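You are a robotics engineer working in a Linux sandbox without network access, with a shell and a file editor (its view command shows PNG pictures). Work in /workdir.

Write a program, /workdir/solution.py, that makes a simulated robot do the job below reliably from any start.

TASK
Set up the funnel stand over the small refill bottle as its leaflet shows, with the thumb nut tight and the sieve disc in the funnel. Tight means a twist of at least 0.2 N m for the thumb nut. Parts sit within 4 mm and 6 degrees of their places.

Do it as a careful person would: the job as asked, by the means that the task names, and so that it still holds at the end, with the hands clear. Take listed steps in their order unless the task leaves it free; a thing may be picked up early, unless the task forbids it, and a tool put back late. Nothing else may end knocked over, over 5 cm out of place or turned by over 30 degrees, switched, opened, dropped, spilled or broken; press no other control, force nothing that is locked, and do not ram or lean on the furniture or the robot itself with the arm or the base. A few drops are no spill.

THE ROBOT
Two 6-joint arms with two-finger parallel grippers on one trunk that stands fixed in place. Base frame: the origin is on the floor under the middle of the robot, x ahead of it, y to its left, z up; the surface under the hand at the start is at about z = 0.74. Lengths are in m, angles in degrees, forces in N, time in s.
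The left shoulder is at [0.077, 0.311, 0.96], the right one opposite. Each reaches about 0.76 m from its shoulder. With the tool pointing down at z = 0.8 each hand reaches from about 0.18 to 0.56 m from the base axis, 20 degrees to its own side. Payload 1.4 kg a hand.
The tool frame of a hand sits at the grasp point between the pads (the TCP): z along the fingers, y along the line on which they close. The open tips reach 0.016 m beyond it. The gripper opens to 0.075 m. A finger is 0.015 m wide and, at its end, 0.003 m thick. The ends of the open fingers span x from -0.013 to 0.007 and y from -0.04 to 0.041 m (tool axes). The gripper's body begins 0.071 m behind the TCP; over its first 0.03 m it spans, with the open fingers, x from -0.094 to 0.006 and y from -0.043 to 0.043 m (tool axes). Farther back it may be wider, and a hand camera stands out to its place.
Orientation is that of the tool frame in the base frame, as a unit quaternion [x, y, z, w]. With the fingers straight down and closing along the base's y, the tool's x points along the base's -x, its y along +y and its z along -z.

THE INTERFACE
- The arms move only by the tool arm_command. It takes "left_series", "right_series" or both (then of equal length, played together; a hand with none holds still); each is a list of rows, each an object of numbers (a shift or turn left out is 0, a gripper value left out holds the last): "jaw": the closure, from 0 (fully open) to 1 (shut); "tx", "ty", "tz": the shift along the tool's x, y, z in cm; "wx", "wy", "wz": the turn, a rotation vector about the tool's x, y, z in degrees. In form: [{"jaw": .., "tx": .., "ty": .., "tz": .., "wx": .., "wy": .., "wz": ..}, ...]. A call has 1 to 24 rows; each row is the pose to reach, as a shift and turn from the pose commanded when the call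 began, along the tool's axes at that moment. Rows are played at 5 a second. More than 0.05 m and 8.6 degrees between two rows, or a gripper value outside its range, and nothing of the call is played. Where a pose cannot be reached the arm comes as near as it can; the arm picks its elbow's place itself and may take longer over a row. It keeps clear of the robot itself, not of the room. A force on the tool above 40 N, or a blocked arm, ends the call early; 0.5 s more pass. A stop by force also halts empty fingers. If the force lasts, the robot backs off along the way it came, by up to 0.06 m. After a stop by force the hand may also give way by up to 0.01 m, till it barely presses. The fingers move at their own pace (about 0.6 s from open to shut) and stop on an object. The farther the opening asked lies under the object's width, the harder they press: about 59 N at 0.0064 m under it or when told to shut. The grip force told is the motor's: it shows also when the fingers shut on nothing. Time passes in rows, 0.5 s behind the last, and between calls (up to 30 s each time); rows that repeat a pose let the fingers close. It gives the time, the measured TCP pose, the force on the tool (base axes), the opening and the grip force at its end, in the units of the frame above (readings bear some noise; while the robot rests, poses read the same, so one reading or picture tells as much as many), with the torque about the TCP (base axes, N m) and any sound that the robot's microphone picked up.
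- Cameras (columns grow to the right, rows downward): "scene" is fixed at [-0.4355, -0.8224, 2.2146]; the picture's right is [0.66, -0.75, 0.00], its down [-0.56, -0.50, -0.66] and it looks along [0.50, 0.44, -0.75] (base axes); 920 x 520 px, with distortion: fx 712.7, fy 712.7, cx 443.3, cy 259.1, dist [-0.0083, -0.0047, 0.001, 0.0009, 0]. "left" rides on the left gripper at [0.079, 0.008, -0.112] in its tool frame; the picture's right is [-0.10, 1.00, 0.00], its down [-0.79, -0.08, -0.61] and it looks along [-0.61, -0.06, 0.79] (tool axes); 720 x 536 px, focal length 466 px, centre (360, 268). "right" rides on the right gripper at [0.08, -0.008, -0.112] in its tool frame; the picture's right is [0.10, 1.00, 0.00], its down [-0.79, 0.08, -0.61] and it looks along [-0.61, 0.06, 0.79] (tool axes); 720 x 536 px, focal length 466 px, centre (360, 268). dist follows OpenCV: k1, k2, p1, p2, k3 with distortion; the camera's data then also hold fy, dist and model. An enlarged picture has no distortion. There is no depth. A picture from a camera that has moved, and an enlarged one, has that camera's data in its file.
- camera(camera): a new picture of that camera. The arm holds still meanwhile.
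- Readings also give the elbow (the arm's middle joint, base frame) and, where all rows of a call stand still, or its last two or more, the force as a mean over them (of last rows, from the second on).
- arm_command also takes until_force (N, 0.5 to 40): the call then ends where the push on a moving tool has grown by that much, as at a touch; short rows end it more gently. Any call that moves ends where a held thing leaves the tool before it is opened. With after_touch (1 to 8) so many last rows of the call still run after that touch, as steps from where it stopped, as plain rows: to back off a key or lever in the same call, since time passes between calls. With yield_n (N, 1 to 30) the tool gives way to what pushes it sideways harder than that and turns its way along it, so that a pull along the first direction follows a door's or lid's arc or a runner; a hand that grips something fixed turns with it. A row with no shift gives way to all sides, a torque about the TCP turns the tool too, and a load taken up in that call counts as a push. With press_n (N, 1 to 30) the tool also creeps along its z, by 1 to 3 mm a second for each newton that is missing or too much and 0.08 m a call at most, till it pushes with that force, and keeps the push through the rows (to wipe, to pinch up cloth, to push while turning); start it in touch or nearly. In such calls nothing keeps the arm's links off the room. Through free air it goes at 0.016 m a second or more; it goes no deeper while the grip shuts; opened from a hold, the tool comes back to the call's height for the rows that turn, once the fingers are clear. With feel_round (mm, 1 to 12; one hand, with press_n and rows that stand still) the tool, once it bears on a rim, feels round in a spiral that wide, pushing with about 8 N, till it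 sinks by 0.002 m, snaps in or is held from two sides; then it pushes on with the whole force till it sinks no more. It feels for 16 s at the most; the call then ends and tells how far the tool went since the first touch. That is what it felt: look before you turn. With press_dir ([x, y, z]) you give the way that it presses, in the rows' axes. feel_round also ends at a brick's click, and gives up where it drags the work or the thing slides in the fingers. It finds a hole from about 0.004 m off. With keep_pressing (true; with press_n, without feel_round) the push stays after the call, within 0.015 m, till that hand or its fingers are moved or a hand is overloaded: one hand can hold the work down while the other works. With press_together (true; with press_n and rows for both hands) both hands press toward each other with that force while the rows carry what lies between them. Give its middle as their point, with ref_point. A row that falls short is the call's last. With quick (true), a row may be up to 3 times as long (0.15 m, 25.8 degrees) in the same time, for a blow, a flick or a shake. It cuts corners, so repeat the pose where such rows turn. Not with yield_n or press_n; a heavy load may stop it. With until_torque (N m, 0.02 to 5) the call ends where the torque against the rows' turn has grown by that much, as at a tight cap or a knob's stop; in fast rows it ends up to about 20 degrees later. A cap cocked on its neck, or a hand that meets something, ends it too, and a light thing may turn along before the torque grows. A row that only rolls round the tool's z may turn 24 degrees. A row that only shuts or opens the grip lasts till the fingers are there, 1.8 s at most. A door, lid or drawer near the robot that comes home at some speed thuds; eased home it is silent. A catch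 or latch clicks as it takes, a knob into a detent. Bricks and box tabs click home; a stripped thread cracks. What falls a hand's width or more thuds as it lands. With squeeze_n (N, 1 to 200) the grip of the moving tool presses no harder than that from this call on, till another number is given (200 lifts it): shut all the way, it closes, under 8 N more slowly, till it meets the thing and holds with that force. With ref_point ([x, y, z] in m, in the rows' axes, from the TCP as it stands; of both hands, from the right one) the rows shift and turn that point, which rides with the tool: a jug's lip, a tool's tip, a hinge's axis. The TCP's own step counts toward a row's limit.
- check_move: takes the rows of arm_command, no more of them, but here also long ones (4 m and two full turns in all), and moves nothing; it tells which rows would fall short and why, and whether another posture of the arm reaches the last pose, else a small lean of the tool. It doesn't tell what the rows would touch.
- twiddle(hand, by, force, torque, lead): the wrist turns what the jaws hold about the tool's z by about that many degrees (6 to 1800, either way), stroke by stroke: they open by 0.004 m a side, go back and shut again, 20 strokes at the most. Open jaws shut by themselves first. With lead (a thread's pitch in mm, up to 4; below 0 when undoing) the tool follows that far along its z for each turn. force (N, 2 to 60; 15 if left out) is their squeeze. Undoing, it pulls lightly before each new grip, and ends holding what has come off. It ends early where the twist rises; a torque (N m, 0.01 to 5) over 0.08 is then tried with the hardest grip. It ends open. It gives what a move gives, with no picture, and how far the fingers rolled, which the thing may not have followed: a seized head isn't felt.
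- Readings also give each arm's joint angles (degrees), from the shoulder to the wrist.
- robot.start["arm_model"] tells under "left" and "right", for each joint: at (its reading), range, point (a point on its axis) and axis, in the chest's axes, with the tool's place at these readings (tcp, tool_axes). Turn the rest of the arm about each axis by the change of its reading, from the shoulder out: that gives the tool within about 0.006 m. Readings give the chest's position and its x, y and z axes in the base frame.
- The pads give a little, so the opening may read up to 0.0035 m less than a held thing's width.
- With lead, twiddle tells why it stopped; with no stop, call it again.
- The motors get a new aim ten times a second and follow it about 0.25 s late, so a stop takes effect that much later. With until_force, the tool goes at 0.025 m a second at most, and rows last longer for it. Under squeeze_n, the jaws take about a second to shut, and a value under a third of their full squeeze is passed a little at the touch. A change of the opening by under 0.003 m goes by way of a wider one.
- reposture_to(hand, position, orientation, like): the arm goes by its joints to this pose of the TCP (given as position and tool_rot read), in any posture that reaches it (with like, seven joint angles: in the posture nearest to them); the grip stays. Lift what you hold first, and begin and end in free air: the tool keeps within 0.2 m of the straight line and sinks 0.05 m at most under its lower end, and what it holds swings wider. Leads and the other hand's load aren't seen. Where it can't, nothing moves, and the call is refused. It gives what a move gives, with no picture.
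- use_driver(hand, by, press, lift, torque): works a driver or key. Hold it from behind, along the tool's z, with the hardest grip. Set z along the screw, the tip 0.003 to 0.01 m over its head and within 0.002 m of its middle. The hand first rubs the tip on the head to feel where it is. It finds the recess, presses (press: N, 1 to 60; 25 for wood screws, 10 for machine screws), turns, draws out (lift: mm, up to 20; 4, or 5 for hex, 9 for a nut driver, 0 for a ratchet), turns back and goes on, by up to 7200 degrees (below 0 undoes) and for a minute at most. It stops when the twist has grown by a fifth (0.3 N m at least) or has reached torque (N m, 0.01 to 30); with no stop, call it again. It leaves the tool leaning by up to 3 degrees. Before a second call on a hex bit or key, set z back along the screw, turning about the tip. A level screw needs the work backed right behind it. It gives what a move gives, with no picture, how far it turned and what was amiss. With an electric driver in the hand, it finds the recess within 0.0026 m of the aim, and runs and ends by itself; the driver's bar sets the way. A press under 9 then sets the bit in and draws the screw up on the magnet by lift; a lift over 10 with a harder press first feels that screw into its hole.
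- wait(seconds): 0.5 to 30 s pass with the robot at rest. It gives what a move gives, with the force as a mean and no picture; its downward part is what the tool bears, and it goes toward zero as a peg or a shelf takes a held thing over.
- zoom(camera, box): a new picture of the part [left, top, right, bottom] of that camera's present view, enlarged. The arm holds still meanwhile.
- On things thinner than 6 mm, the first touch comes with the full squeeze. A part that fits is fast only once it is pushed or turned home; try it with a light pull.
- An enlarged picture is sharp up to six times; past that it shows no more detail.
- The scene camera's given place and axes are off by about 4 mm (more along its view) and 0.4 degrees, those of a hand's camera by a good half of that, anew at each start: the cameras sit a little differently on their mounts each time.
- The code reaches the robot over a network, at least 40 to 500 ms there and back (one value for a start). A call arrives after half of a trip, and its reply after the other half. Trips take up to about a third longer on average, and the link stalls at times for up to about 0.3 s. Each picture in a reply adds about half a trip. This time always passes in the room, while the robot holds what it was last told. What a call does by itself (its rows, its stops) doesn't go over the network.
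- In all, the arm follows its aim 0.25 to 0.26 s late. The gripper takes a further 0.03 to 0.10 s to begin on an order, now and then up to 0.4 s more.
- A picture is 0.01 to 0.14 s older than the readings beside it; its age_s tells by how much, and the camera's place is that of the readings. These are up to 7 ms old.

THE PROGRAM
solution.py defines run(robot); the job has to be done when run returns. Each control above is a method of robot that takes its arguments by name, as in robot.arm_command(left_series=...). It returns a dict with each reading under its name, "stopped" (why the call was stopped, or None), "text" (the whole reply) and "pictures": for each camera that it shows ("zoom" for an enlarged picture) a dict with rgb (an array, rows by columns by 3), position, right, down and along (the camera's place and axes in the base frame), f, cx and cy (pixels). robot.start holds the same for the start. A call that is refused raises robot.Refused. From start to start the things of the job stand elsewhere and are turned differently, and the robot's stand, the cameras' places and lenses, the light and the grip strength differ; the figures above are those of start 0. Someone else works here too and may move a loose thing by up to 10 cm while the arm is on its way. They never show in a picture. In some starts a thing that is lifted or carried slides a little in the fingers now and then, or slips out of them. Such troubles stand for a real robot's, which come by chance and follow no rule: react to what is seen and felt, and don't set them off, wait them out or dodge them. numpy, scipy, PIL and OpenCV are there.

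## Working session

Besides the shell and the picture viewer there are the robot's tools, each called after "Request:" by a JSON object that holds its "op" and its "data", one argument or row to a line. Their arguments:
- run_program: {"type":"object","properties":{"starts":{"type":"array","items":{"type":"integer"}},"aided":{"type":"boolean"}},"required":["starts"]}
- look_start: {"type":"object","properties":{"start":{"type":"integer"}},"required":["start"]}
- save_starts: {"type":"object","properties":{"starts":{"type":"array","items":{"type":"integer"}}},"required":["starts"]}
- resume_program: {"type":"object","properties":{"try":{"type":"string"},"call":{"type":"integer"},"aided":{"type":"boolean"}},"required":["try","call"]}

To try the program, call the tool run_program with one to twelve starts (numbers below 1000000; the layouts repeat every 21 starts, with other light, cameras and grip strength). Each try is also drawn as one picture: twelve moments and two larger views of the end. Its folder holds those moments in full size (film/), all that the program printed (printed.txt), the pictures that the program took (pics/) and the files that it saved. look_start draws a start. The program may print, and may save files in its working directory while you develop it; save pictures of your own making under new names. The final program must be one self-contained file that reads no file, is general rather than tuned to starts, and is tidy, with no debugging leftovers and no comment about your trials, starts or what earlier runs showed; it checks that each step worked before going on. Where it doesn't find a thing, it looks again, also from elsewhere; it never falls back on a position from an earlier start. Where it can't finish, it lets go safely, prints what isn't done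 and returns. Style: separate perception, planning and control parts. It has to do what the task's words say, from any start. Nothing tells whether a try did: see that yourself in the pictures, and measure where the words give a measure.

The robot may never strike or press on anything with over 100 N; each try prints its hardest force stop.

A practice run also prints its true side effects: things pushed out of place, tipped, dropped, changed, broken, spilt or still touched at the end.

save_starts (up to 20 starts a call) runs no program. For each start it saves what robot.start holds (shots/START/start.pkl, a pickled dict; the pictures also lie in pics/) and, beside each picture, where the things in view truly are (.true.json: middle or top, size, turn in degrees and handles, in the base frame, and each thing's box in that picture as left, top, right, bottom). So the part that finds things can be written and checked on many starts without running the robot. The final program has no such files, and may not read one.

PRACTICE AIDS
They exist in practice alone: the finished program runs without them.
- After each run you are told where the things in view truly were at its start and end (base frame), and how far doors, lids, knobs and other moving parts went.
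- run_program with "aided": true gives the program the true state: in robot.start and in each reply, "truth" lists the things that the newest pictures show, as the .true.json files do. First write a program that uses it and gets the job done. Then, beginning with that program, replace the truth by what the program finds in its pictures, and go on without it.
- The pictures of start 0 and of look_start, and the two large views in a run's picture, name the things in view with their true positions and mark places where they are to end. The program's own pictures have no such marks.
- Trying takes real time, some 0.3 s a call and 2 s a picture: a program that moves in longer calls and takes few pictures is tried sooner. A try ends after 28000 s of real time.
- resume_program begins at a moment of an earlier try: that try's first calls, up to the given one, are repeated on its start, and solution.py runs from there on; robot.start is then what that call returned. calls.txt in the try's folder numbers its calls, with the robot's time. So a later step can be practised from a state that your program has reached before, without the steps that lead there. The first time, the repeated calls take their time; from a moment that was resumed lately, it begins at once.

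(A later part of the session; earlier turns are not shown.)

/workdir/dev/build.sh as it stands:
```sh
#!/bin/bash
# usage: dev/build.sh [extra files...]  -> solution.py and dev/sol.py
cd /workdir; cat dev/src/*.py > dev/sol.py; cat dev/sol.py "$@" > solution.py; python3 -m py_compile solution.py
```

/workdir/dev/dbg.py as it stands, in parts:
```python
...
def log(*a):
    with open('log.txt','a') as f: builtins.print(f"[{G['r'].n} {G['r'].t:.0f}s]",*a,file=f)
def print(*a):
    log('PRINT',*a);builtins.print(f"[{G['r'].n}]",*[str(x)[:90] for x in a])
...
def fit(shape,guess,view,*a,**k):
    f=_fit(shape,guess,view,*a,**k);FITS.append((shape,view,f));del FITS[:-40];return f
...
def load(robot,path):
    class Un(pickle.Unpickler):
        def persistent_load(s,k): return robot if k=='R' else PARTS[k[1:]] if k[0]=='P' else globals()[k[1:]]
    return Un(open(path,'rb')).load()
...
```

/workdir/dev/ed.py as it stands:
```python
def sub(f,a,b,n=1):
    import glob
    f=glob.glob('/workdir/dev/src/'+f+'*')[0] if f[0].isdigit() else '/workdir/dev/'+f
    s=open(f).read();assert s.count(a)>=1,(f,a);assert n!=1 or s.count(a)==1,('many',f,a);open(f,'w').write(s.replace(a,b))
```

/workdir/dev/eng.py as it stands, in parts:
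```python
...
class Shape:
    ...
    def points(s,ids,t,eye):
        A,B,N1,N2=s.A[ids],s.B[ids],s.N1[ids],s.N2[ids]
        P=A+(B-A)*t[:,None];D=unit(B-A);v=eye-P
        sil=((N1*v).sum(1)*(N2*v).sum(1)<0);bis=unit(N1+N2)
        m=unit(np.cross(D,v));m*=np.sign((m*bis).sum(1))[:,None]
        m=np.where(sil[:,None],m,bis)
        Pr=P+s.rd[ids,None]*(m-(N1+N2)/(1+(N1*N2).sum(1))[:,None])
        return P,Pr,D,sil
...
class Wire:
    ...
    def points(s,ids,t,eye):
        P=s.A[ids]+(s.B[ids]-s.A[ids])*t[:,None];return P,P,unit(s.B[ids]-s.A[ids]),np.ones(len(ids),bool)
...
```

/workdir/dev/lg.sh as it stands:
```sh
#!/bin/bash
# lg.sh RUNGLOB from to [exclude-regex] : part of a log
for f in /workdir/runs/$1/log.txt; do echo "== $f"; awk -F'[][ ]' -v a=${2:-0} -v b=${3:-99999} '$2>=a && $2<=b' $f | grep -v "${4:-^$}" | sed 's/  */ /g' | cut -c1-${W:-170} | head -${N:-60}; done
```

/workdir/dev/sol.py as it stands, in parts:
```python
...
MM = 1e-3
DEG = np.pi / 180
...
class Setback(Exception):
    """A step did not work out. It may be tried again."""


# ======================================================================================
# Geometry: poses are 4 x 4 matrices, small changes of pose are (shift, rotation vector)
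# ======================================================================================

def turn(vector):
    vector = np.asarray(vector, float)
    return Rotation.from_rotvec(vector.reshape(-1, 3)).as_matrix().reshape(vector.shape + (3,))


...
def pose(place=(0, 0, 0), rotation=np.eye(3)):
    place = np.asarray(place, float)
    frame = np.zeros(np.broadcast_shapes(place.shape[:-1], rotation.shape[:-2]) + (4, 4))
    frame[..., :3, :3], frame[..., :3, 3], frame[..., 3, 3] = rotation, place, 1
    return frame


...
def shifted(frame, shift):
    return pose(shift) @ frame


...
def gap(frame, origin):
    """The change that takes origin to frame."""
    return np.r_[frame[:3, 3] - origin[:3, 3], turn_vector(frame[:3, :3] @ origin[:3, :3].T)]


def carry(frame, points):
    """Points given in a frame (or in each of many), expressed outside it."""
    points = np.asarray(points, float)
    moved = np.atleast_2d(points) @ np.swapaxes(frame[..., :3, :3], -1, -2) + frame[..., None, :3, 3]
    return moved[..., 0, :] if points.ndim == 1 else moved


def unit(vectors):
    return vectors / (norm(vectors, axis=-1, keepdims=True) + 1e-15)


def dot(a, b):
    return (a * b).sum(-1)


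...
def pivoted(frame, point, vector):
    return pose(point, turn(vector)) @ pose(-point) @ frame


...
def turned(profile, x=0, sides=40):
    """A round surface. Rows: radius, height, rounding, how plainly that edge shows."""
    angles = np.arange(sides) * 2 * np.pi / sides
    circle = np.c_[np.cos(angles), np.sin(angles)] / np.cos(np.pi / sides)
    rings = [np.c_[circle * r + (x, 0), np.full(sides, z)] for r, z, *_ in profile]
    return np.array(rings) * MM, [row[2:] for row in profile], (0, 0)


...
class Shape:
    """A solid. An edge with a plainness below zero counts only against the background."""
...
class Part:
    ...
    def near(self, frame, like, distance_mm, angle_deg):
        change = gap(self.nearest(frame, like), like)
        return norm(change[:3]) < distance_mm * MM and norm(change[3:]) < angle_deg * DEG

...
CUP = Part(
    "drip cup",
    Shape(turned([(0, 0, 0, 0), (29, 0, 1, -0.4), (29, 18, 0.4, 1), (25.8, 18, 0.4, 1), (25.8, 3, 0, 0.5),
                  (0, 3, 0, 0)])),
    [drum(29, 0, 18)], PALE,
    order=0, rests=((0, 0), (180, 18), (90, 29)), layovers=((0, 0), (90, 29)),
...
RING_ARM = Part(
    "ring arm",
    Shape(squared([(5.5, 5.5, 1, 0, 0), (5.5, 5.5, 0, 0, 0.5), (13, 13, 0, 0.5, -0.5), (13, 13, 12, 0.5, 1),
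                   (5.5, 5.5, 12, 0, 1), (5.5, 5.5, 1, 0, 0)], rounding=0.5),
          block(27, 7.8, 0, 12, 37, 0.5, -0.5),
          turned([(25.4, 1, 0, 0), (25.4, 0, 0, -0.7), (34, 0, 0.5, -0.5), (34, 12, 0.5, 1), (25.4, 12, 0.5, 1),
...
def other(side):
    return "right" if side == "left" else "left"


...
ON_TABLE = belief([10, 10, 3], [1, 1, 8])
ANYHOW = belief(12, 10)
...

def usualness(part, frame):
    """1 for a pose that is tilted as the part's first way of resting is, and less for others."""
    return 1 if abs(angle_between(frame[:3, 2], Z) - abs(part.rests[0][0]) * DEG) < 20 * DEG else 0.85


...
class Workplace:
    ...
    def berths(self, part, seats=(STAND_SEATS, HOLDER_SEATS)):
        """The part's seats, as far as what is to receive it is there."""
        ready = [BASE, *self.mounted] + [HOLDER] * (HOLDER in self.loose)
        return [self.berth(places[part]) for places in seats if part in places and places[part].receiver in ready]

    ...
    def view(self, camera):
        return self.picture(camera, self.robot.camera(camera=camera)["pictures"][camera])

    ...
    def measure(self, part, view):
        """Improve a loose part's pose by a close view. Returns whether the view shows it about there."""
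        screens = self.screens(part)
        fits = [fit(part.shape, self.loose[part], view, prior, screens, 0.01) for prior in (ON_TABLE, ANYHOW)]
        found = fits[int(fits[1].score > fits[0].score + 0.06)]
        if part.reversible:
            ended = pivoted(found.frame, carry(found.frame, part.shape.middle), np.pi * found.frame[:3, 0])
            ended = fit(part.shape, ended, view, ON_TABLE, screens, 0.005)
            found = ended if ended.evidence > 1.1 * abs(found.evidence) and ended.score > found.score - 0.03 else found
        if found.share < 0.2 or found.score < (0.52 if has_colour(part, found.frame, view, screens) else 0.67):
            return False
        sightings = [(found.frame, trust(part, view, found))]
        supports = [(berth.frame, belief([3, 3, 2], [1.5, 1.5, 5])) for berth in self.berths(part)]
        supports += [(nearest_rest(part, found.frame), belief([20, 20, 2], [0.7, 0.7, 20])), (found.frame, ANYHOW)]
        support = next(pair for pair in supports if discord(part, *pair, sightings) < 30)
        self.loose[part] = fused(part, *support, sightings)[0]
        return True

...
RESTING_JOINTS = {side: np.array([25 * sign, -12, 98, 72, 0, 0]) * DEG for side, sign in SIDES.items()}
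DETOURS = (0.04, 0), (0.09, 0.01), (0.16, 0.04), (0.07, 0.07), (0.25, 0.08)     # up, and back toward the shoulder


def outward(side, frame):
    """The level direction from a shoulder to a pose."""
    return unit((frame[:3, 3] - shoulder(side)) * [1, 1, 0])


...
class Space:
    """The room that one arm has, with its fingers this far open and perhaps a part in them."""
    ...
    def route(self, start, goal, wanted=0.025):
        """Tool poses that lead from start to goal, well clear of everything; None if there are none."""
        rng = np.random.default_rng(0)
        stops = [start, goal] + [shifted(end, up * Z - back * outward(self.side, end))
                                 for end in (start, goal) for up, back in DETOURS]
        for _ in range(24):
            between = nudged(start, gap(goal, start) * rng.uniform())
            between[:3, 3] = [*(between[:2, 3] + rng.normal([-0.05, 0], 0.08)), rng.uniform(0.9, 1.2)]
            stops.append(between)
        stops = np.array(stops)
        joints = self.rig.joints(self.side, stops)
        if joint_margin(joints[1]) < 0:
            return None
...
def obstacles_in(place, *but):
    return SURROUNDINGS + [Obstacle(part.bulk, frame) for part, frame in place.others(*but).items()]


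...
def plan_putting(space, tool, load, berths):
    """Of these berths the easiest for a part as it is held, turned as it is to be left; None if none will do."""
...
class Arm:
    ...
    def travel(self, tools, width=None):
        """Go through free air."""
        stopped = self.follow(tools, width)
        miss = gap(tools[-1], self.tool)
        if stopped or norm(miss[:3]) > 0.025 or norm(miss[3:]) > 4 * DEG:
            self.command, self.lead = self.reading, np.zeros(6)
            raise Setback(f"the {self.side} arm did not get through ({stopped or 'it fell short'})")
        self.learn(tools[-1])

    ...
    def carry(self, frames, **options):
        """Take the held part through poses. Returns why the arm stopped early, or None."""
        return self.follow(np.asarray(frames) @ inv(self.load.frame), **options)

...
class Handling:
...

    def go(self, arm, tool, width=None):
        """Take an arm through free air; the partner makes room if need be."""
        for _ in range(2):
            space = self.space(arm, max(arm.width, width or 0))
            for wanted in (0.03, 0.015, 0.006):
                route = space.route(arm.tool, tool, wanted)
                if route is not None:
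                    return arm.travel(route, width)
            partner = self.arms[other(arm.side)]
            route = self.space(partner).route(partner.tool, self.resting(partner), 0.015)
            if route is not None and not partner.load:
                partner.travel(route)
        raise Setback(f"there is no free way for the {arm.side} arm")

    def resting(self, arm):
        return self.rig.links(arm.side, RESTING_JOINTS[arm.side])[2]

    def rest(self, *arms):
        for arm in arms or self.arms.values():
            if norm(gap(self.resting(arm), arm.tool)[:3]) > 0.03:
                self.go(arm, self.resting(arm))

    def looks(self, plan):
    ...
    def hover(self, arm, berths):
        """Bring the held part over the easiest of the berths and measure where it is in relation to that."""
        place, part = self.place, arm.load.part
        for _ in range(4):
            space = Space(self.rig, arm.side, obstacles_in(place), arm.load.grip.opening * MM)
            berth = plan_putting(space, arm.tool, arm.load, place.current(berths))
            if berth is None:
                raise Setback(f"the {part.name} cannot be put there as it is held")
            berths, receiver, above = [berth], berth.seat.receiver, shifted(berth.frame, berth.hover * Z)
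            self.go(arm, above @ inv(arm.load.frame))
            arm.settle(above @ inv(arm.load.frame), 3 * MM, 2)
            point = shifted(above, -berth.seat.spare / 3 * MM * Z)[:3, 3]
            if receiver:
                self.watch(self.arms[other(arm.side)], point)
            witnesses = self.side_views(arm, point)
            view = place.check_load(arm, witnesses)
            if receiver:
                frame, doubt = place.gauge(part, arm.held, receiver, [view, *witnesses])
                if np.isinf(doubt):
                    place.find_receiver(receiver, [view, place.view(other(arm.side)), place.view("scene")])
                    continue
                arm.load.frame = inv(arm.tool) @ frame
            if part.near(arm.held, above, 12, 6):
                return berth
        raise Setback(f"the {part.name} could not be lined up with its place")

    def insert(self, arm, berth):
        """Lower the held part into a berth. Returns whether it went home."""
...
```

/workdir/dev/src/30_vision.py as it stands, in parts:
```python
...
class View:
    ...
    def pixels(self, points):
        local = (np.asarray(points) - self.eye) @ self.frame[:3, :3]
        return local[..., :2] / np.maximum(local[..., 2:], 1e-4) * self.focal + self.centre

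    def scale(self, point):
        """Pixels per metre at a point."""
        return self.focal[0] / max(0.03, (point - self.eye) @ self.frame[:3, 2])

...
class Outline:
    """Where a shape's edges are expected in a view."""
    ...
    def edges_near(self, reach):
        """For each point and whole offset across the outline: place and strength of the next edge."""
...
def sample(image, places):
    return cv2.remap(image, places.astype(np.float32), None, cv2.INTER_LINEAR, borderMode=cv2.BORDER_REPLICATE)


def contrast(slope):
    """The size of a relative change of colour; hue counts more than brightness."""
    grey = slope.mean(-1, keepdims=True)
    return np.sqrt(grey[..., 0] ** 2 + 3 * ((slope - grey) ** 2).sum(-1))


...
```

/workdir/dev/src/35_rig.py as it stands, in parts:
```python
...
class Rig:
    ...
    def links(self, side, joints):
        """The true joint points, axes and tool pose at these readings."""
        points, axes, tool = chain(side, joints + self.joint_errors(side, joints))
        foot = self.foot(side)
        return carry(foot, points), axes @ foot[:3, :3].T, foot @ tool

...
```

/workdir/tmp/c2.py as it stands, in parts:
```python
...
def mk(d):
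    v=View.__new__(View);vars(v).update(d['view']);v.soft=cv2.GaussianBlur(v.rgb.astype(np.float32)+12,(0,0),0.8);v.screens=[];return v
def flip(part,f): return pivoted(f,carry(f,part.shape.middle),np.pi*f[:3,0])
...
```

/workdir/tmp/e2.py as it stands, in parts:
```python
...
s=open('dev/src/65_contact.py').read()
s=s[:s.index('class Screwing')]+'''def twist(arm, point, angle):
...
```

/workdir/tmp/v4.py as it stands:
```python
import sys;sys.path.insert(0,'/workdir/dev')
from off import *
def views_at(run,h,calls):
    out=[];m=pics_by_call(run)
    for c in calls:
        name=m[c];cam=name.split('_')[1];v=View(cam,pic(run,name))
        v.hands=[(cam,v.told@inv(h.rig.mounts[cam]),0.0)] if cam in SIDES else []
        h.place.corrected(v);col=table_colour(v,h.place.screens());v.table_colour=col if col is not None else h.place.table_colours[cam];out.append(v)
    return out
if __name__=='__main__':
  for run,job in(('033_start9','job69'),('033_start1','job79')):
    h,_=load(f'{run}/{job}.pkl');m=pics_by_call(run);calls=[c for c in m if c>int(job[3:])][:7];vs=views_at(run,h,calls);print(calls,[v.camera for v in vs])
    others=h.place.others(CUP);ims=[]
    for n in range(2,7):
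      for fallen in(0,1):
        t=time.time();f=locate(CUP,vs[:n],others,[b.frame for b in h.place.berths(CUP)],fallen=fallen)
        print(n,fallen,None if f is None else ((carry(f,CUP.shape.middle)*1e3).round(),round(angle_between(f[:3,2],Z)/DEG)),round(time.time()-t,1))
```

```bash
cd /workdir; W=230 N=70 dev/lg.sh '037_start114' 150 300 'descend\|carry\|  left \|  right \|  scene '; W=230 dev/lg.sh '037_start112' 218 235; awk '$1>=224 && $1<=226' runs/037_start112/raw.txt | cut -c1-600
```

```text
== /workdir/runs/037_start114/log.txt
[154 362s] gauge post [ 0.3 0.1 -0.1 0. -0. -0.2] sd 2.8 T:[0.47, -0.09, 0.853] y-90.0 t0
[154 362s] MOVE cpu 54
[154 362s] TAKE ring arm right 2 lean 30 cost 1.1 -> post
[158 379s] MOVED arm [0.269, 0.025, 0.746] -> [0.219, 0.015, 0.746] tilt 0 yaw 43.0 41.0
[159 379s] examine ring arm 0.76/0.75 0.76/0.75 ('at', [170.0, -26.0, 740.0], 'tilt', 1, 'd', [-53.1, -8.8, 0.3, 0.7, 0.2, -2.1]) T:[0.219, 0.015, 0.746] y41.0 t0 d32
[159 379s] PRINT Setback: the ring arm is not where it was.
[159 379s] MOVE cpu 56
[159 379s] TAKE ring arm right 2 lean 31 cost 1.1 -> post
[161 382s] examine ring arm 0.75/0.97 0.75/0.97 ('at', [170.0, -26.0, 741.0], 'tilt', 1, 'd', [-0.4, 0.2, 0.6, -0.3, -0.4, -0.3]) T:[0.219, 0.015, 0.746] y41.0 t0 d33
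[163 385s] examine ring arm 0.73/0.99 0.73/0.99 ('at', [169.0, -26.0, 741.0], 'tilt', 1, 'd', [-0.4, -0.3, -0.1, 0.1, 0.1, -0.0]) T:[0.219, 0.015, 0.746] y41.0 t0 d34
[167 390s] grip w 66.6 miss [ 0.8 0.3 -0.5] shift [ 0.2 -0.1 -0.2 0. -0.2 -0. ]
[169 391s] load |71 [ 0.1 0.2 -0.1 0.1 -0.4 0.1] w 66.6 d35
[171 395s] PRINT Setback: there is no free way for the right arm.
[171 395s] MOVE cpu 58
[174 396s] load |71 0 [-0.3 -0.1 -0.2 0.2 -0.1 0.1] w 66.6 d36
[180 405s] insert True
[184 409s] examine ring arm 0.76/0.96 0.76/0.96 ('at', [171.0, -23.0, 741.0], 'tilt', 1, 'd', [1.7, 3.1, 0.2, -0.1, -0.1, -0.1]) T:[0.219, 0.018, 0.746] y41.0 t0 d37
[184 409s] MOVE cpu 59
[184 409s] TAKE ring arm right 2 lean 23 cost 1.3 -> post
[186 412s] examine ring arm 0.76/0.93 0.76/0.93 ('at', [170.0, -23.0, 741.0], 'tilt', 1, 'd', [-0.9, 0.3, -0.3, 0.1, 0.1, 0.3]) T:[0.219, 0.018, 0.746] y41.0 t0 d38
[188 414s] examine ring arm 0.71/0.96 0.71/0.96 ('at', [170.0, -23.0, 741.0], 'tilt', 1, 'd', [0.0, 0.0, 0.1, 0.1, 0.1, -0.0]) T:[0.219, 0.018, 0.746] y41.0 t0 d39
[191 418s] grip w 66.4 miss [-0.1 -0.1 -0.7] shift [ 0.4 1.3 0.4 -0.1 -0.4 -0.2]
[193 419s] load |66 [-1.6 0.4 0.8 0.1 -0.5 0.3] w 66.4 d40
[195 422s] PRINT Setback: there is no free way for the right arm.
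[195 422s] MOVE cpu 61
[198 424s] load |67 0 |67 0 |43 0 |33 0 |33 0 |27 0 |25 0 |25 0 [-0.9 0.4 0.4 0.1 -0.2 0.1] w 66.4 d41
[204 433s] insert True
[208 438s] examine ring arm 0.78/0.93 0.78/0.93 ('at', [172.0, -22.0, 741.0], 'tilt', 1, 'd', [1.6, 1.0, 0.0, -0.0, -0.0, -0.1]) T:[0.22, 0.02, 0.746] y42.0 t0 d42
[208 438s] MOVE cpu 62
[208 438s] TAKE ring arm right 2 lean 31 cost 1.5 -> post
[210 440s] examine ring arm 0.75/0.98 0.75/0.98 ('at', [172.0, -21.0, 741.0], 'tilt', 1, 'd', [-0.1, 0.5, 0.2, -0.1, -0.2, -0.1]) T:[0.22, 0.02, 0.746] y42.0 t0 d43
[212 442s] examine ring arm 0.73/0.99 0.73/0.99 ('at', [170.0, -21.0, 741.0], 'tilt', 1, 'd', [-1.2, 0.2, -0.3, 0.1, 0.0, 0.1]) T:[0.22, 0.02, 0.746] y42.0 t0 d44
[218 450s] grip w 66.5 miss [ 0.1 -0.2 0.4] shift [-0.3 -0.7 -0.3 -0. 0.1 0.1]
[220 451s] load |70 [ 0.4 0.1 0.1 -0. -0.5 0.2] w 66.5 d45
[222 455s] PRINT Setback: there is no free way for the right arm.
[222 455s] MOVE cpu 64
[225 456s] load |70 0 [-0.7 0.2 -0.4 -0. -0. 0.1] w 66.5 d46
[231 464s] insert True
[235 468s] examine ring arm 0.75/0.96 0.74/0.96 ('at', [175.0, -17.0, 741.0], 'tilt', 1, 'd', [4.5, 4.7, 0.3, -0.1, 0.0, 0.4]) T:[0.223, 0.025, 0.746] y42.0 t0 d47
[235 468s] MOVE cpu 64
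[235 468s] TAKE ring arm right 2 lean 23 cost 1.2 -> post
[237 471s] examine ring arm 0.76/0.94 0.76/0.94 ('at', [174.0, -16.0, 741.0], 'tilt', 1, 'd', [-1.2, 0.4, -0.2, 0.1, 0.1, 0.2]) T:[0.223, 0.025, 0.746] y42.0 t0 d48
[239 473s] examine ring arm 0.72/0.96 0.72/0.96 ('at', [174.0, -16.0, 741.0], 'tilt', 1, 'd', [0.2, 0.1, 0.2, 0.1, 0.1, -0.0]) T:[0.223, 0.025, 0.746] y42.0 t0 d49
[243 478s] grip w 66.6 miss [ 1. -0.2 0.4] shift [-0.7 0.1 -0.1 -0.3 0.1 -0.2]
[245 480s] load |67 [ 0.7 0.5 -1.1 0.3 -0. 0.3] w 66.6 d50
[247 484s] PRINT Setback: there is no free way for the right arm.
[247 484s] MOVE cpu 66
[250 485s] load |68 0 |68 0 |64 0 |36 0 |31 0 |29 0 |31 0 |22 0 [-1.1 0.1 0.9 -0.2 -0.4 0.2] w 66.6 d51
[256 494s] insert True
[257 495s] MOVED arm [0.223, 0.028, 0.746] -> [0.224, 0.03, 0.748] tilt 0 yaw 42.0 42.0
[260 498s] examine ring arm 0.75/0.93 0.76/0.93 ('at', [177.0, -12.0, 741.0], 'tilt', 1, 'd', [2.5, 3.9, 0.1, -0.1, -0.0, 0.0]) T:[0.224, 0.03, 0.746] y42.0 t0 d52
[260 498s] MOVE cpu 68
[260 498s] TAKE ring arm right 2 lean 38 cost 1.4 -> post
[262 501s] examine ring arm 0.75/1.00 0.75/1.00 ('at', [176.0, -12.0, 741.0], 'tilt', 1, 'd', [-0.1, -0.1, 0.2, -0.2, -0.2, -0.0]) T:[0.224, 0.03, 0.746] y42.0 t0 d53
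[264 503s] examine ring arm 0.74/1.00 0.73/1.00 ('at', [175.0, -12.0, 741.0], 'tilt', 1, 'd', [-1.1, 0.1, -0.5, 0.1, 0.1, 0.2]) T:[0.224, 0.03, 0.746] y42.0 t0 d54
[267 508s] grip w 66.6 miss [ 0.9 0. -0.3] shift [ 0.6 1.9 0.2 0.2 -0.1 -0.3]
[269 509s] load |75 [-2.4 0. 1.3 0.3 -0.7 0.2] w 66.6 d55
[271 512s] PRINT Setback: there is no free way for the right arm.
[271 512s] MOVE cpu 70
[274 514s] load |75 49 [ 0.1 0.1 -0.6 0.1 0.1 0.1] w 66.6 d56
[281 527s] insert True
[285 531s] examine ring arm 0.76/1.00 0.76/1.00 ('at', [177.0, -12.0, 742.0], 'tilt', 1, 'd', [1.7, -0.0, 0.6, -0.0, -0.1, 0.3]) T:[0.224, 0.03, 0.746] y43.0 t0 d57
[285 531s] MOVE cpu 70
[285 531s] TAKE ring arm right 2 lean 23 cost 1.3 -> post
[287 534s] examine ring arm 0.76/0.93 0.76/0.93 ('at', [176.0, -12.0, 741.0], 'tilt', 1, 'd', [-1.2, 0.4, -0.5, 0.1, 0.1, 0.2]) T:[0.224, 0.03, 0.746] y43.0 t0 d58
[289 536s] examine ring arm 0.73/0.97 0.73/0.97 ('at', [176.0, -12.0, 741.0], 'tilt', 1, 'd', [-0.1, -0.0, -0.2, 0.1, 0.0, -0.1]) T:[0.224, 0.03, 0.746] y43.0 t0 d59
[292 541s] grip w 66.3 miss [ 0.7 0.4 -0.6] shift [ 0.7 1.5 0.2 0.1 -0. -0.3]
[294 542s] load |69 [-1.4 0.6 -0.1 0.1 -0.2 0.2] w 66.3 d60
== /workdir/runs/037_start112/log.txt
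[218 470s] right 0.80/0.36 0.70/0.81 [ 2.8 0.3 2.1 0.2 5.3 -0.2] d44
[218 470s] left 0.65/0.32 0.64/0.85 [ 0.9 2.8 -1.7 0.9 4.2 -0.1] d45
[218 470s] scene 0.94/0.18 0.70/0.37 [-0.5 0.4 -0.2 0.6 5.7 -0.1] d46
[218 470s] gauge ring arm [ 0.3 0.1 0.2 0.6 4.8 -0.2] sd 1.6 T:[0.47, -0.049, 0.923] y-90.0 t5
[218 470s] MOVE cpu 64
[218 470s] TAKE thumb nut right 0 lean 30 cost 0.2 -> post
[223 488s] MOVED nut [0.346, -0.245, 0.747] -> [0.269, -0.275, 0.747] tilt 0 yaw 113.0 113.0
[223 488s] examine thumb nut 0.90/1.00 0.90/1.00 0.51/1.00 ('at', [276.0, -272.0, 740.0], 'tilt', 0, 'd', [-70.0, -24.2, 1.0, 0.0, 0.0, -0.0]) T:[0.269, -0.275, 0.747] y113.0 t0 d47
[223 488s] PRINT Setback: the thumb nut is not where it was.
[223 488s] MOVE cpu 66
[223 488s] TAKE thumb nut right 0 lean 30 cost 0.2 -> post
[224 492s] MOVED nut [0.269, -0.275, 0.747] -> [0.265, -0.276, 0.747] tilt 0 yaw 113.0 113.0
[225 492s] examine thumb nut 0.89/1.00 0.89/1.00 0.52/1.00 ('at', [263.0, -276.0, 740.0], 'tilt', 0, 'd', [-12.1, -4.5, -0.2, 0.0, 0.0, -0.0]) T:[0.265, -0.276, 0.747] y113.0 t0 d48
[226 494s] TEXT ["right hand out of reach, approached as far as the arm can: row 3 (row 3: the arm would meet the robot's body; short by 0.005 m and 0.0 degrees)"]
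[226 494s] PRINT Setback: the right arm did not get through (out of reach).
[226 494s] MOVE cpu 66
[226 494s] TAKE thumb nut right 0 lean 37 cost 0.3 -> post
[229 504s] examine thumb nut 0.88/1.00 0.88/1.00 0.44/1.00 ('at', [263.0, -281.0, 740.0], 'tilt', 0, 'd', [-0.4, -4.7, -0.4, 0.0, 0.0, -0.0]) T:[0.265, -0.276, 0.747] y113.0 t0 d49
[231 506s] examine thumb nut 0.84/1.00 0.84/1.00 0.38/1.00 ('at', [263.0, -281.0, 740.0], 'tilt', 0, 'd', [-0.0, 0.1, -0.0, -0.0, -0.0, 0.0]) T:[0.265, -0.276, 0.747] y113.0 t0 d50
[234 510s] grip w 25.4 miss [ 0.5 0.3 -0.3] shift [-1.5 1.2 -0.8 0.1 0.2 -0. ]
224 right 9 {'tx': 1.11, 'ty': -7.14, 'tz': -0.9, 'wx': -0.09, 'wy': 0.05, 'wz': 0.63} {} [0.2589, -0.2403, 0.8153] [28.6, -0.6, 0.0, 146.1, 34.9, 119.3, 89.7] [3.0, 1.4, -3.4] [-0.06, -0.11, -0.04] ["right joints allow a turn about the tool's z of: [20.0, -170.0]"]
226 right 3 {'tx': 0.32, 'ty': -1.45, 'tz': 2.23, 'wx': 0.73, 'wy': 0.32, 'wz': -0.45} {} [0.2525, -0.2515, 0.8] [26.6, 0.3, 0.0, 150.1, 29.4, 119.3, 87.6] [0.8, 2.0, 0.6] [-0.06, -0.01, -0.04] ["right hand out of reach, approached as far as the arm can: row 3 (row 3: the arm would meet the robot's body; short by 0.005 m and 0.0 degrees)", "right joints allow a turn about the tool's z of: [20.0, 0.0]"]
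```

```bash
cd /workdir; cat > tmp/e.py <<'E'
import sys;sys.path.insert(0,'/workdir/dev')
from ed import sub
sub('10','''    """A step did not work out. It may be tried again."""
''','''    """A step did not work out. It may be tried again."""


class Blocked(Setback):
    """An arm found no way, or was stopped on it."""
''')
sub('60','''raise Setback(f"the {self.side} arm did not get through''','''raise Blocked(f"the {self.side} arm did not get through''')
sub('70','''    def go(self, arm, tool, width=None):
        """Take an arm through free air; the partner makes room if need be."""
        for _ in range(2):
            space = self.space(arm, max(arm.width, width or 0))
            for wanted in (0.03, 0.015, 0.006):
                route = space.route(arm.tool, tool, wanted)
                if route is not None:
                    return arm.travel(route, width)
            partner = self.arms[other(arm.side)]
            route = self.space(partner).route(partner.tool, self.resting(partner), 0.015)
            if route is not None and not partner.load:
                partner.travel(route)
        raise Setback(f"there is no free way for the {arm.side} arm")

    def resting(self, arm):
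        return self.rig.links(arm.side, RESTING_JOINTS[arm.side])[2]

    def rest(self, *arms):
        for arm in arms or self.arms.values():
            if norm(gap(self.resting(arm), arm.tool)[:3]) > 0.03:
                self.go(arm, self.resting(arm))
''','''    def take_route(self, arm, tool, width=None):
        space = self.space(arm, max(arm.width, width or 0))
        for wanted in (0.03, 0.015, 0.006):
            route = space.route(arm.tool, tool, wanted)
            if route is not None:
                return arm.travel(route, width)
        raise Blocked(f"there is no free way for the {arm.side} arm")

    def go(self, arm, tool, width=None):
        """Take an arm through free air; the partner makes room if need be."""
        partner = self.arms[other(arm.side)]
        try:
            self.take_route(arm, tool, width)
        except Blocked:
            if partner.load or self.at_rest(partner):
                raise
            self.take_route(partner, self.resting(partner))
            self.take_route(arm, tool, width)

    def resting(self, arm):
        return self.rig.links(arm.side, RESTING_JOINTS[arm.side])[2]

    def at_rest(self, arm):
        return norm(gap(self.resting(arm), arm.tool)[:3]) < 0.03

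    def rest(self, *arms):
        for arm in arms or self.arms.values():
            if not self.at_rest(arm):
                self.go(arm, self.resting(arm))
''')
sub('70','''            self.go(arm, above @ inv(arm.load.frame))
''','''            if not receiver:
                self.rest(self.arms[other(arm.side)])
            self.go(arm, above @ inv(arm.load.frame))
''')
sub('50','''DETOURS = (0.04, 0), (0.09, 0.01), (0.16, 0.04), (0.07, 0.07), (0.25, 0.08)     # up, and back toward the shoulder
''','''# Stops near the ends of a route: so far up, back toward the shoulder, and ahead of the robot.
DETOURS = np.array([(40, 0, 0), (90, 10, 0), (160, 40, 0), (70, 70, 0), (250, 80, 0), (0, 0, 40), (40, 0, 60)]) * MM
''')
sub('50','''[shifted(end, up * Z - back * outward(self.side, end))
                                 for end in (start, goal) for up, back in DETOURS]''','''[shifted(end, up * Z - back * outward(self.side, end) + ahead * X)
                                 for end in (start, goal) for up, back, ahead in DETOURS]''')
sub('32','''def usualness(part, frame):''','''def rim_contrast(frame, view):
    """How much the rim stands out from what lies within it, at the end of the cup that faces a camera."""
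    height = 18 if carry(inv(frame), view.eye)[2] > CUP.shape.middle[2] else 0
    circles = turned([(27, height, 0, 0), (23, height, 0, 0)])[0]
    rim, within = np.log(sample(view.soft, view.pixels(carry(frame, circles))))
    return np.percentile(contrast(rim - within), 75)


def rightly_ended(part, found, view, screens):
    """A fit, or the one with the part end for end if the view speaks for that."""
    middle = carry(found.frame, part.shape.middle)
    ended = fit(part.shape, pivoted(found.frame, middle, np.pi * found.frame[:3, 0]), view, ON_TABLE, screens, 0.005)
    if part is CUP:
        rise = unit(view.eye - middle) @ found.frame[:3, 2]
        rim = rim_contrast(max(found, ended, key=lambda either: either.score).frame, view)
        wrong = (rise > 0.1 and rim < 0.11) or (rise < -0.1 and rim > 0.16)
    else:
        wrong = ended.evidence > 1.1 * abs(found.evidence) and ended.score > found.score - 0.03
    return ended if wrong else found


def usualness(part, frame):''')
sub('40','''            ended = pivoted(found.frame, carry(found.frame, part.shape.middle), np.pi * found.frame[:3, 0])
            ended = fit(part.shape, ended, view, ON_TABLE, screens, 0.005)
            found = ended if ended.evidence > 1.1 * abs(found.evidence) and ended.score > found.score - 0.03 else found
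''','''            found = rightly_ended(part, found, view, screens)
''')
E
python tmp/e.py; dev/build.sh dev/dbg.py; cat > tmp/c3.py <<'E'
import sys;sys.path.insert(0,'/workdir/tmp')
from c2 import *
data=pickle.load(open('tmp/set_cup.pkl','rb'));bad=0;sc=[]
for d in data:
    v=mk(d)
    if d['ttilt']<5:
        f=pose(d['at']-.018*Z*(d['tilt']>170));out=[]
        for g in(f,flip(CUP,f)):
            a=fit(CUP.shape,g,v,ON_TABLE,(),.01);r=rightly_ended(CUP,a,v,());out.append(r.frame[2,2]>0)
        sc.append((round(r.score,2),d['run'],d['call']))
        if not all(out): print(d['run'],d['call'],out,round(unit(v.eye-f[:3,3])[2],2))
    elif d['run']=='037_start120':
        for g in(pose([.265,-.27,.769],turn(-90*DEG*X)),pose([.265,-.252,.769],turn(90*DEG*X))):
            a=fit(CUP.shape,g,v,ANYHOW,(),.01);r=rightly_ended(CUP,a,v,());print(d['call'],r.frame[1,2].round(),'%.2f'%r.score,'%.2f'%rim_contrast(r.frame,v),end=' | ')
        print(round(unit(v.eye-g[:3,3])[1],2))
print(sorted(sc)[:10])
h,_=load('037_start114/job171.pkl');arm=h.arms['right'];pl=h.place
b=plan_putting(Space(h.rig,'right',obstacles_in(pl),.075),arm.tool,arm.load,pl.berths(RING_ARM))
goal=shifted(b.frame,b.hover*Z)@inv(arm.load.frame)
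for w in(.03,.015,.006):
    t=time.time();r=h.space(arm).route(arm.tool,goal,w);print(w,None if r is None else (r[::4,:3,3]*1e3).round().tolist(),time.time()-t)
E
python tmp/c3.py
```

```text
78 -1.0 0.60 0.31 | 78 -1.0 0.61 0.30 | -0.28
81 -1.0 0.65 0.08 | 81 -1.0 0.70 0.08 | 0.21
84 -1.0 0.58 0.34 | 84 -1.0 0.58 0.30 | -0.3
87 -1.0 0.68 0.08 | 87 -1.0 0.70 0.08 | 0.2
90 -1.0 0.58 0.48 | 90 -1.0 0.59 0.46 | -0.41
94 -1.0 0.75 0.09 | 94 -1.0 0.75 0.08 | 0.33
97 -1.0 0.57 0.29 | 97 -1.0 0.57 0.30 | -0.29
100 -1.0 0.74 0.05 | 100 -1.0 0.74 0.05 | 0.08
102 1.0 0.71 0.04 | 102 -1.0 0.76 0.04 | 0.02
[(np.float64(0.58), '037_start120', 54), (np.float64(0.59), '033_start16', 66), (np.float64(0.59), '033_start19', 73), (np.float64(0.59), '037_start115', 56), (np.float64(0.6), '033_start19', 85), (np.float64(0.6), '037_start117', 56), (np.float64(0.61), '030_start18', 52), (np.float64(0.61), '034_start15', 59), (np.float64(0.61), '036_start100', 56), (np.float64(0.61), '037_start123', 55)]
0.03 None 0.16291522979736328
0.015 None 0.1675879955291748
0.006 [[252.0, 30.0, 792.0], [282.0, 29.0, 792.0], [300.0, 42.0, 842.0], [312.0, 47.0, 898.0], [316.0, 42.0, 957.0], [337.0, 16.0, 972.0], [375.0, -33.0, 973.0], [409.0, -84.0, 977.0], [440.0, -139.0, 982.0], [462.0, -185.0, 988.0]] 0.10526394844055176
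```

```bash
cd /workdir; cat > tmp/c4.py <<'E'
import sys;sys.path.insert(0,'/workdir/tmp')
from c2 import *
import collections
data=[d for d in pickle.load(open('tmp/set_cup.pkl','rb')) if d['ttilt']<5 and d['tilt']<10]
G=collections.defaultdict(list)
for d in data[::2]:
    v=mk(d);a=fit(CUP.shape,pose(d['at']),v,ON_TABLE,(),.01);o=Outline(CUP.shape,a.frame,v,())
    pl,st=o.edges_near(5);off,s=pl[:,5],st[:,5];P=carry(inv(a.frame),o.points)*1e3;r=norm(P[:,:2],axis=1)
    e=carry(inv(a.frame),v.eye);near=(unit(P[:,:2])@unit(e[:2]))
    rad=unit(v.pixels(o.points+1e-4*(np.c_[unit(P[:,:2]),0*r]@a.frame[:3,:3].T))-o.pixels)
    sg=np.sign(dot(rad,o.normals))
    for i in range(len(r)):
        k=('out' if r[i]>27.5 else 'in','top' if P[i,2]>17 else 'bot' if P[i,2]<3.2 else 'side','near' if near[i]>.4 else 'far' if near[i]<-.4 else 'flank')
        G[k].append((s[i]*np.exp(-.5*off[i]**2),o.weights[i],off[i]*sg[i]/v.scale(o.points[i])*1e3 if abs(off[i])<3 and s[i]>.3 else np.nan,s[i]))
for k in sorted(G):
    a=np.array(G[k]);print(k,len(a),'score %.2f w %.2f off %.2f mm sd %.2f strength %.2f'%(a[:,0].mean(),a[:,1].mean(),np.nanmedian(a[:,2]),np.nanstd(a[:,2]),a[:,3].mean()))
E
python tmp/c4.py
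```

```text
('in', 'bot', 'far') 2272 score 0.40 w 0.35 off 0.24 mm sd 0.64 strength 0.90
('in', 'bot', 'flank') 547 score 0.38 w 0.35 off 0.46 mm sd 0.48 strength 0.88
('in', 'top', 'far') 2276 score 0.45 w 0.70 off -0.62 mm sd 0.46 strength 0.96
('in', 'top', 'flank') 1648 score 0.57 w 0.78 off -0.35 mm sd 0.37 strength 0.93
('in', 'top', 'near') 2263 score 0.76 w 1.00 off 0.15 mm sd 0.21 strength 0.95
('out', 'bot', 'flank') 903 score 0.70 w 0.49 off -0.14 mm sd 0.31 strength 0.91
('out', 'bot', 'near') 3769 score 0.37 w 0.40 off -0.28 mm sd 0.58 strength 0.92
('out', 'side', 'flank') 1371 score 0.81 w 0.70 off -0.01 mm sd 0.25 strength 0.94
('out', 'side', 'near') 5 score 0.83 w 0.70 off -0.18 mm sd 0.10 strength 0.98
('out', 'top', 'far') 3791 score 0.79 w 1.00 off 0.04 mm sd 0.34 strength 0.93
('out', 'top', 'flank') 2698 score 0.77 w 0.93 off 0.08 mm sd 0.28 strength 0.95
('out', 'top', 'near') 3774 score 0.76 w 0.70 off -0.07 mm sd 0.25 strength 0.93
```

```bash
cd /workdir; cat > tmp/c5.py <<'E'
import sys;sys.path.insert(0,'/workdir/tmp')
from c2 import *
data=[d for d in pickle.load(open('tmp/set_cup.pkl','rb')) if d['ttilt']<5 and d['tilt']<10][::4]
V=[(mk(d),pose(d['at'])) for d in data]
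V=[(v,fit(CUP.shape,f,v,ON_TABLE,(),.01).frame) for v,f in V]
def shape(p):
    ri,zi,rdi,rdo,rdb,zf,rf=p
    return Shape(turned([(0,0,0,0),(29,0,rdb,-.4),(29,18,rdo,1),(ri,zi,rdi,1),(rf,zf,0,.5),(0,zf,0,0)]))
def sc(p):
    s=shape(p);a=np.array([fit(s,f,v,ON_TABLE,(),0,(.002,)).score for v,f in V]);return a.mean(),np.percentile(a,10)
p=np.array([25.8,18,.4,.4,1,3,25.8]);best=sc(p);print(best)
for st in(.4,.2,.2):
    for i in range(7):
        for s in(st,-st):
            while True:
                q=p.copy();q[i]+=s
                if q[i]<0: break
                r=sc(q)
                if r[0]>best[0]+.001: p,best=q,r
                else: break
    print(p,best)
E
time python tmp/c5.py
```

```text
(np.float64(0.6857488343044407), np.float64(0.6347873138527816))
[26.2 18.   0.4  0.8  2.6  3.  25.8] (np.float64(0.6995638864562865), np.float64(0.6410055369616067))
[26.4 18.4  0.6  0.8  2.6  3.  25.8] (np.float64(0.7139075958089832), np.float64(0.6565004131571086))
[26.4 18.6  0.6  1.   2.6  3.2 25.8] (np.float64(0.7180459463299135), np.float64(0.6553908029665383))
real	0m26.513s
user	0m26.170s
sys	0m0.536s
```

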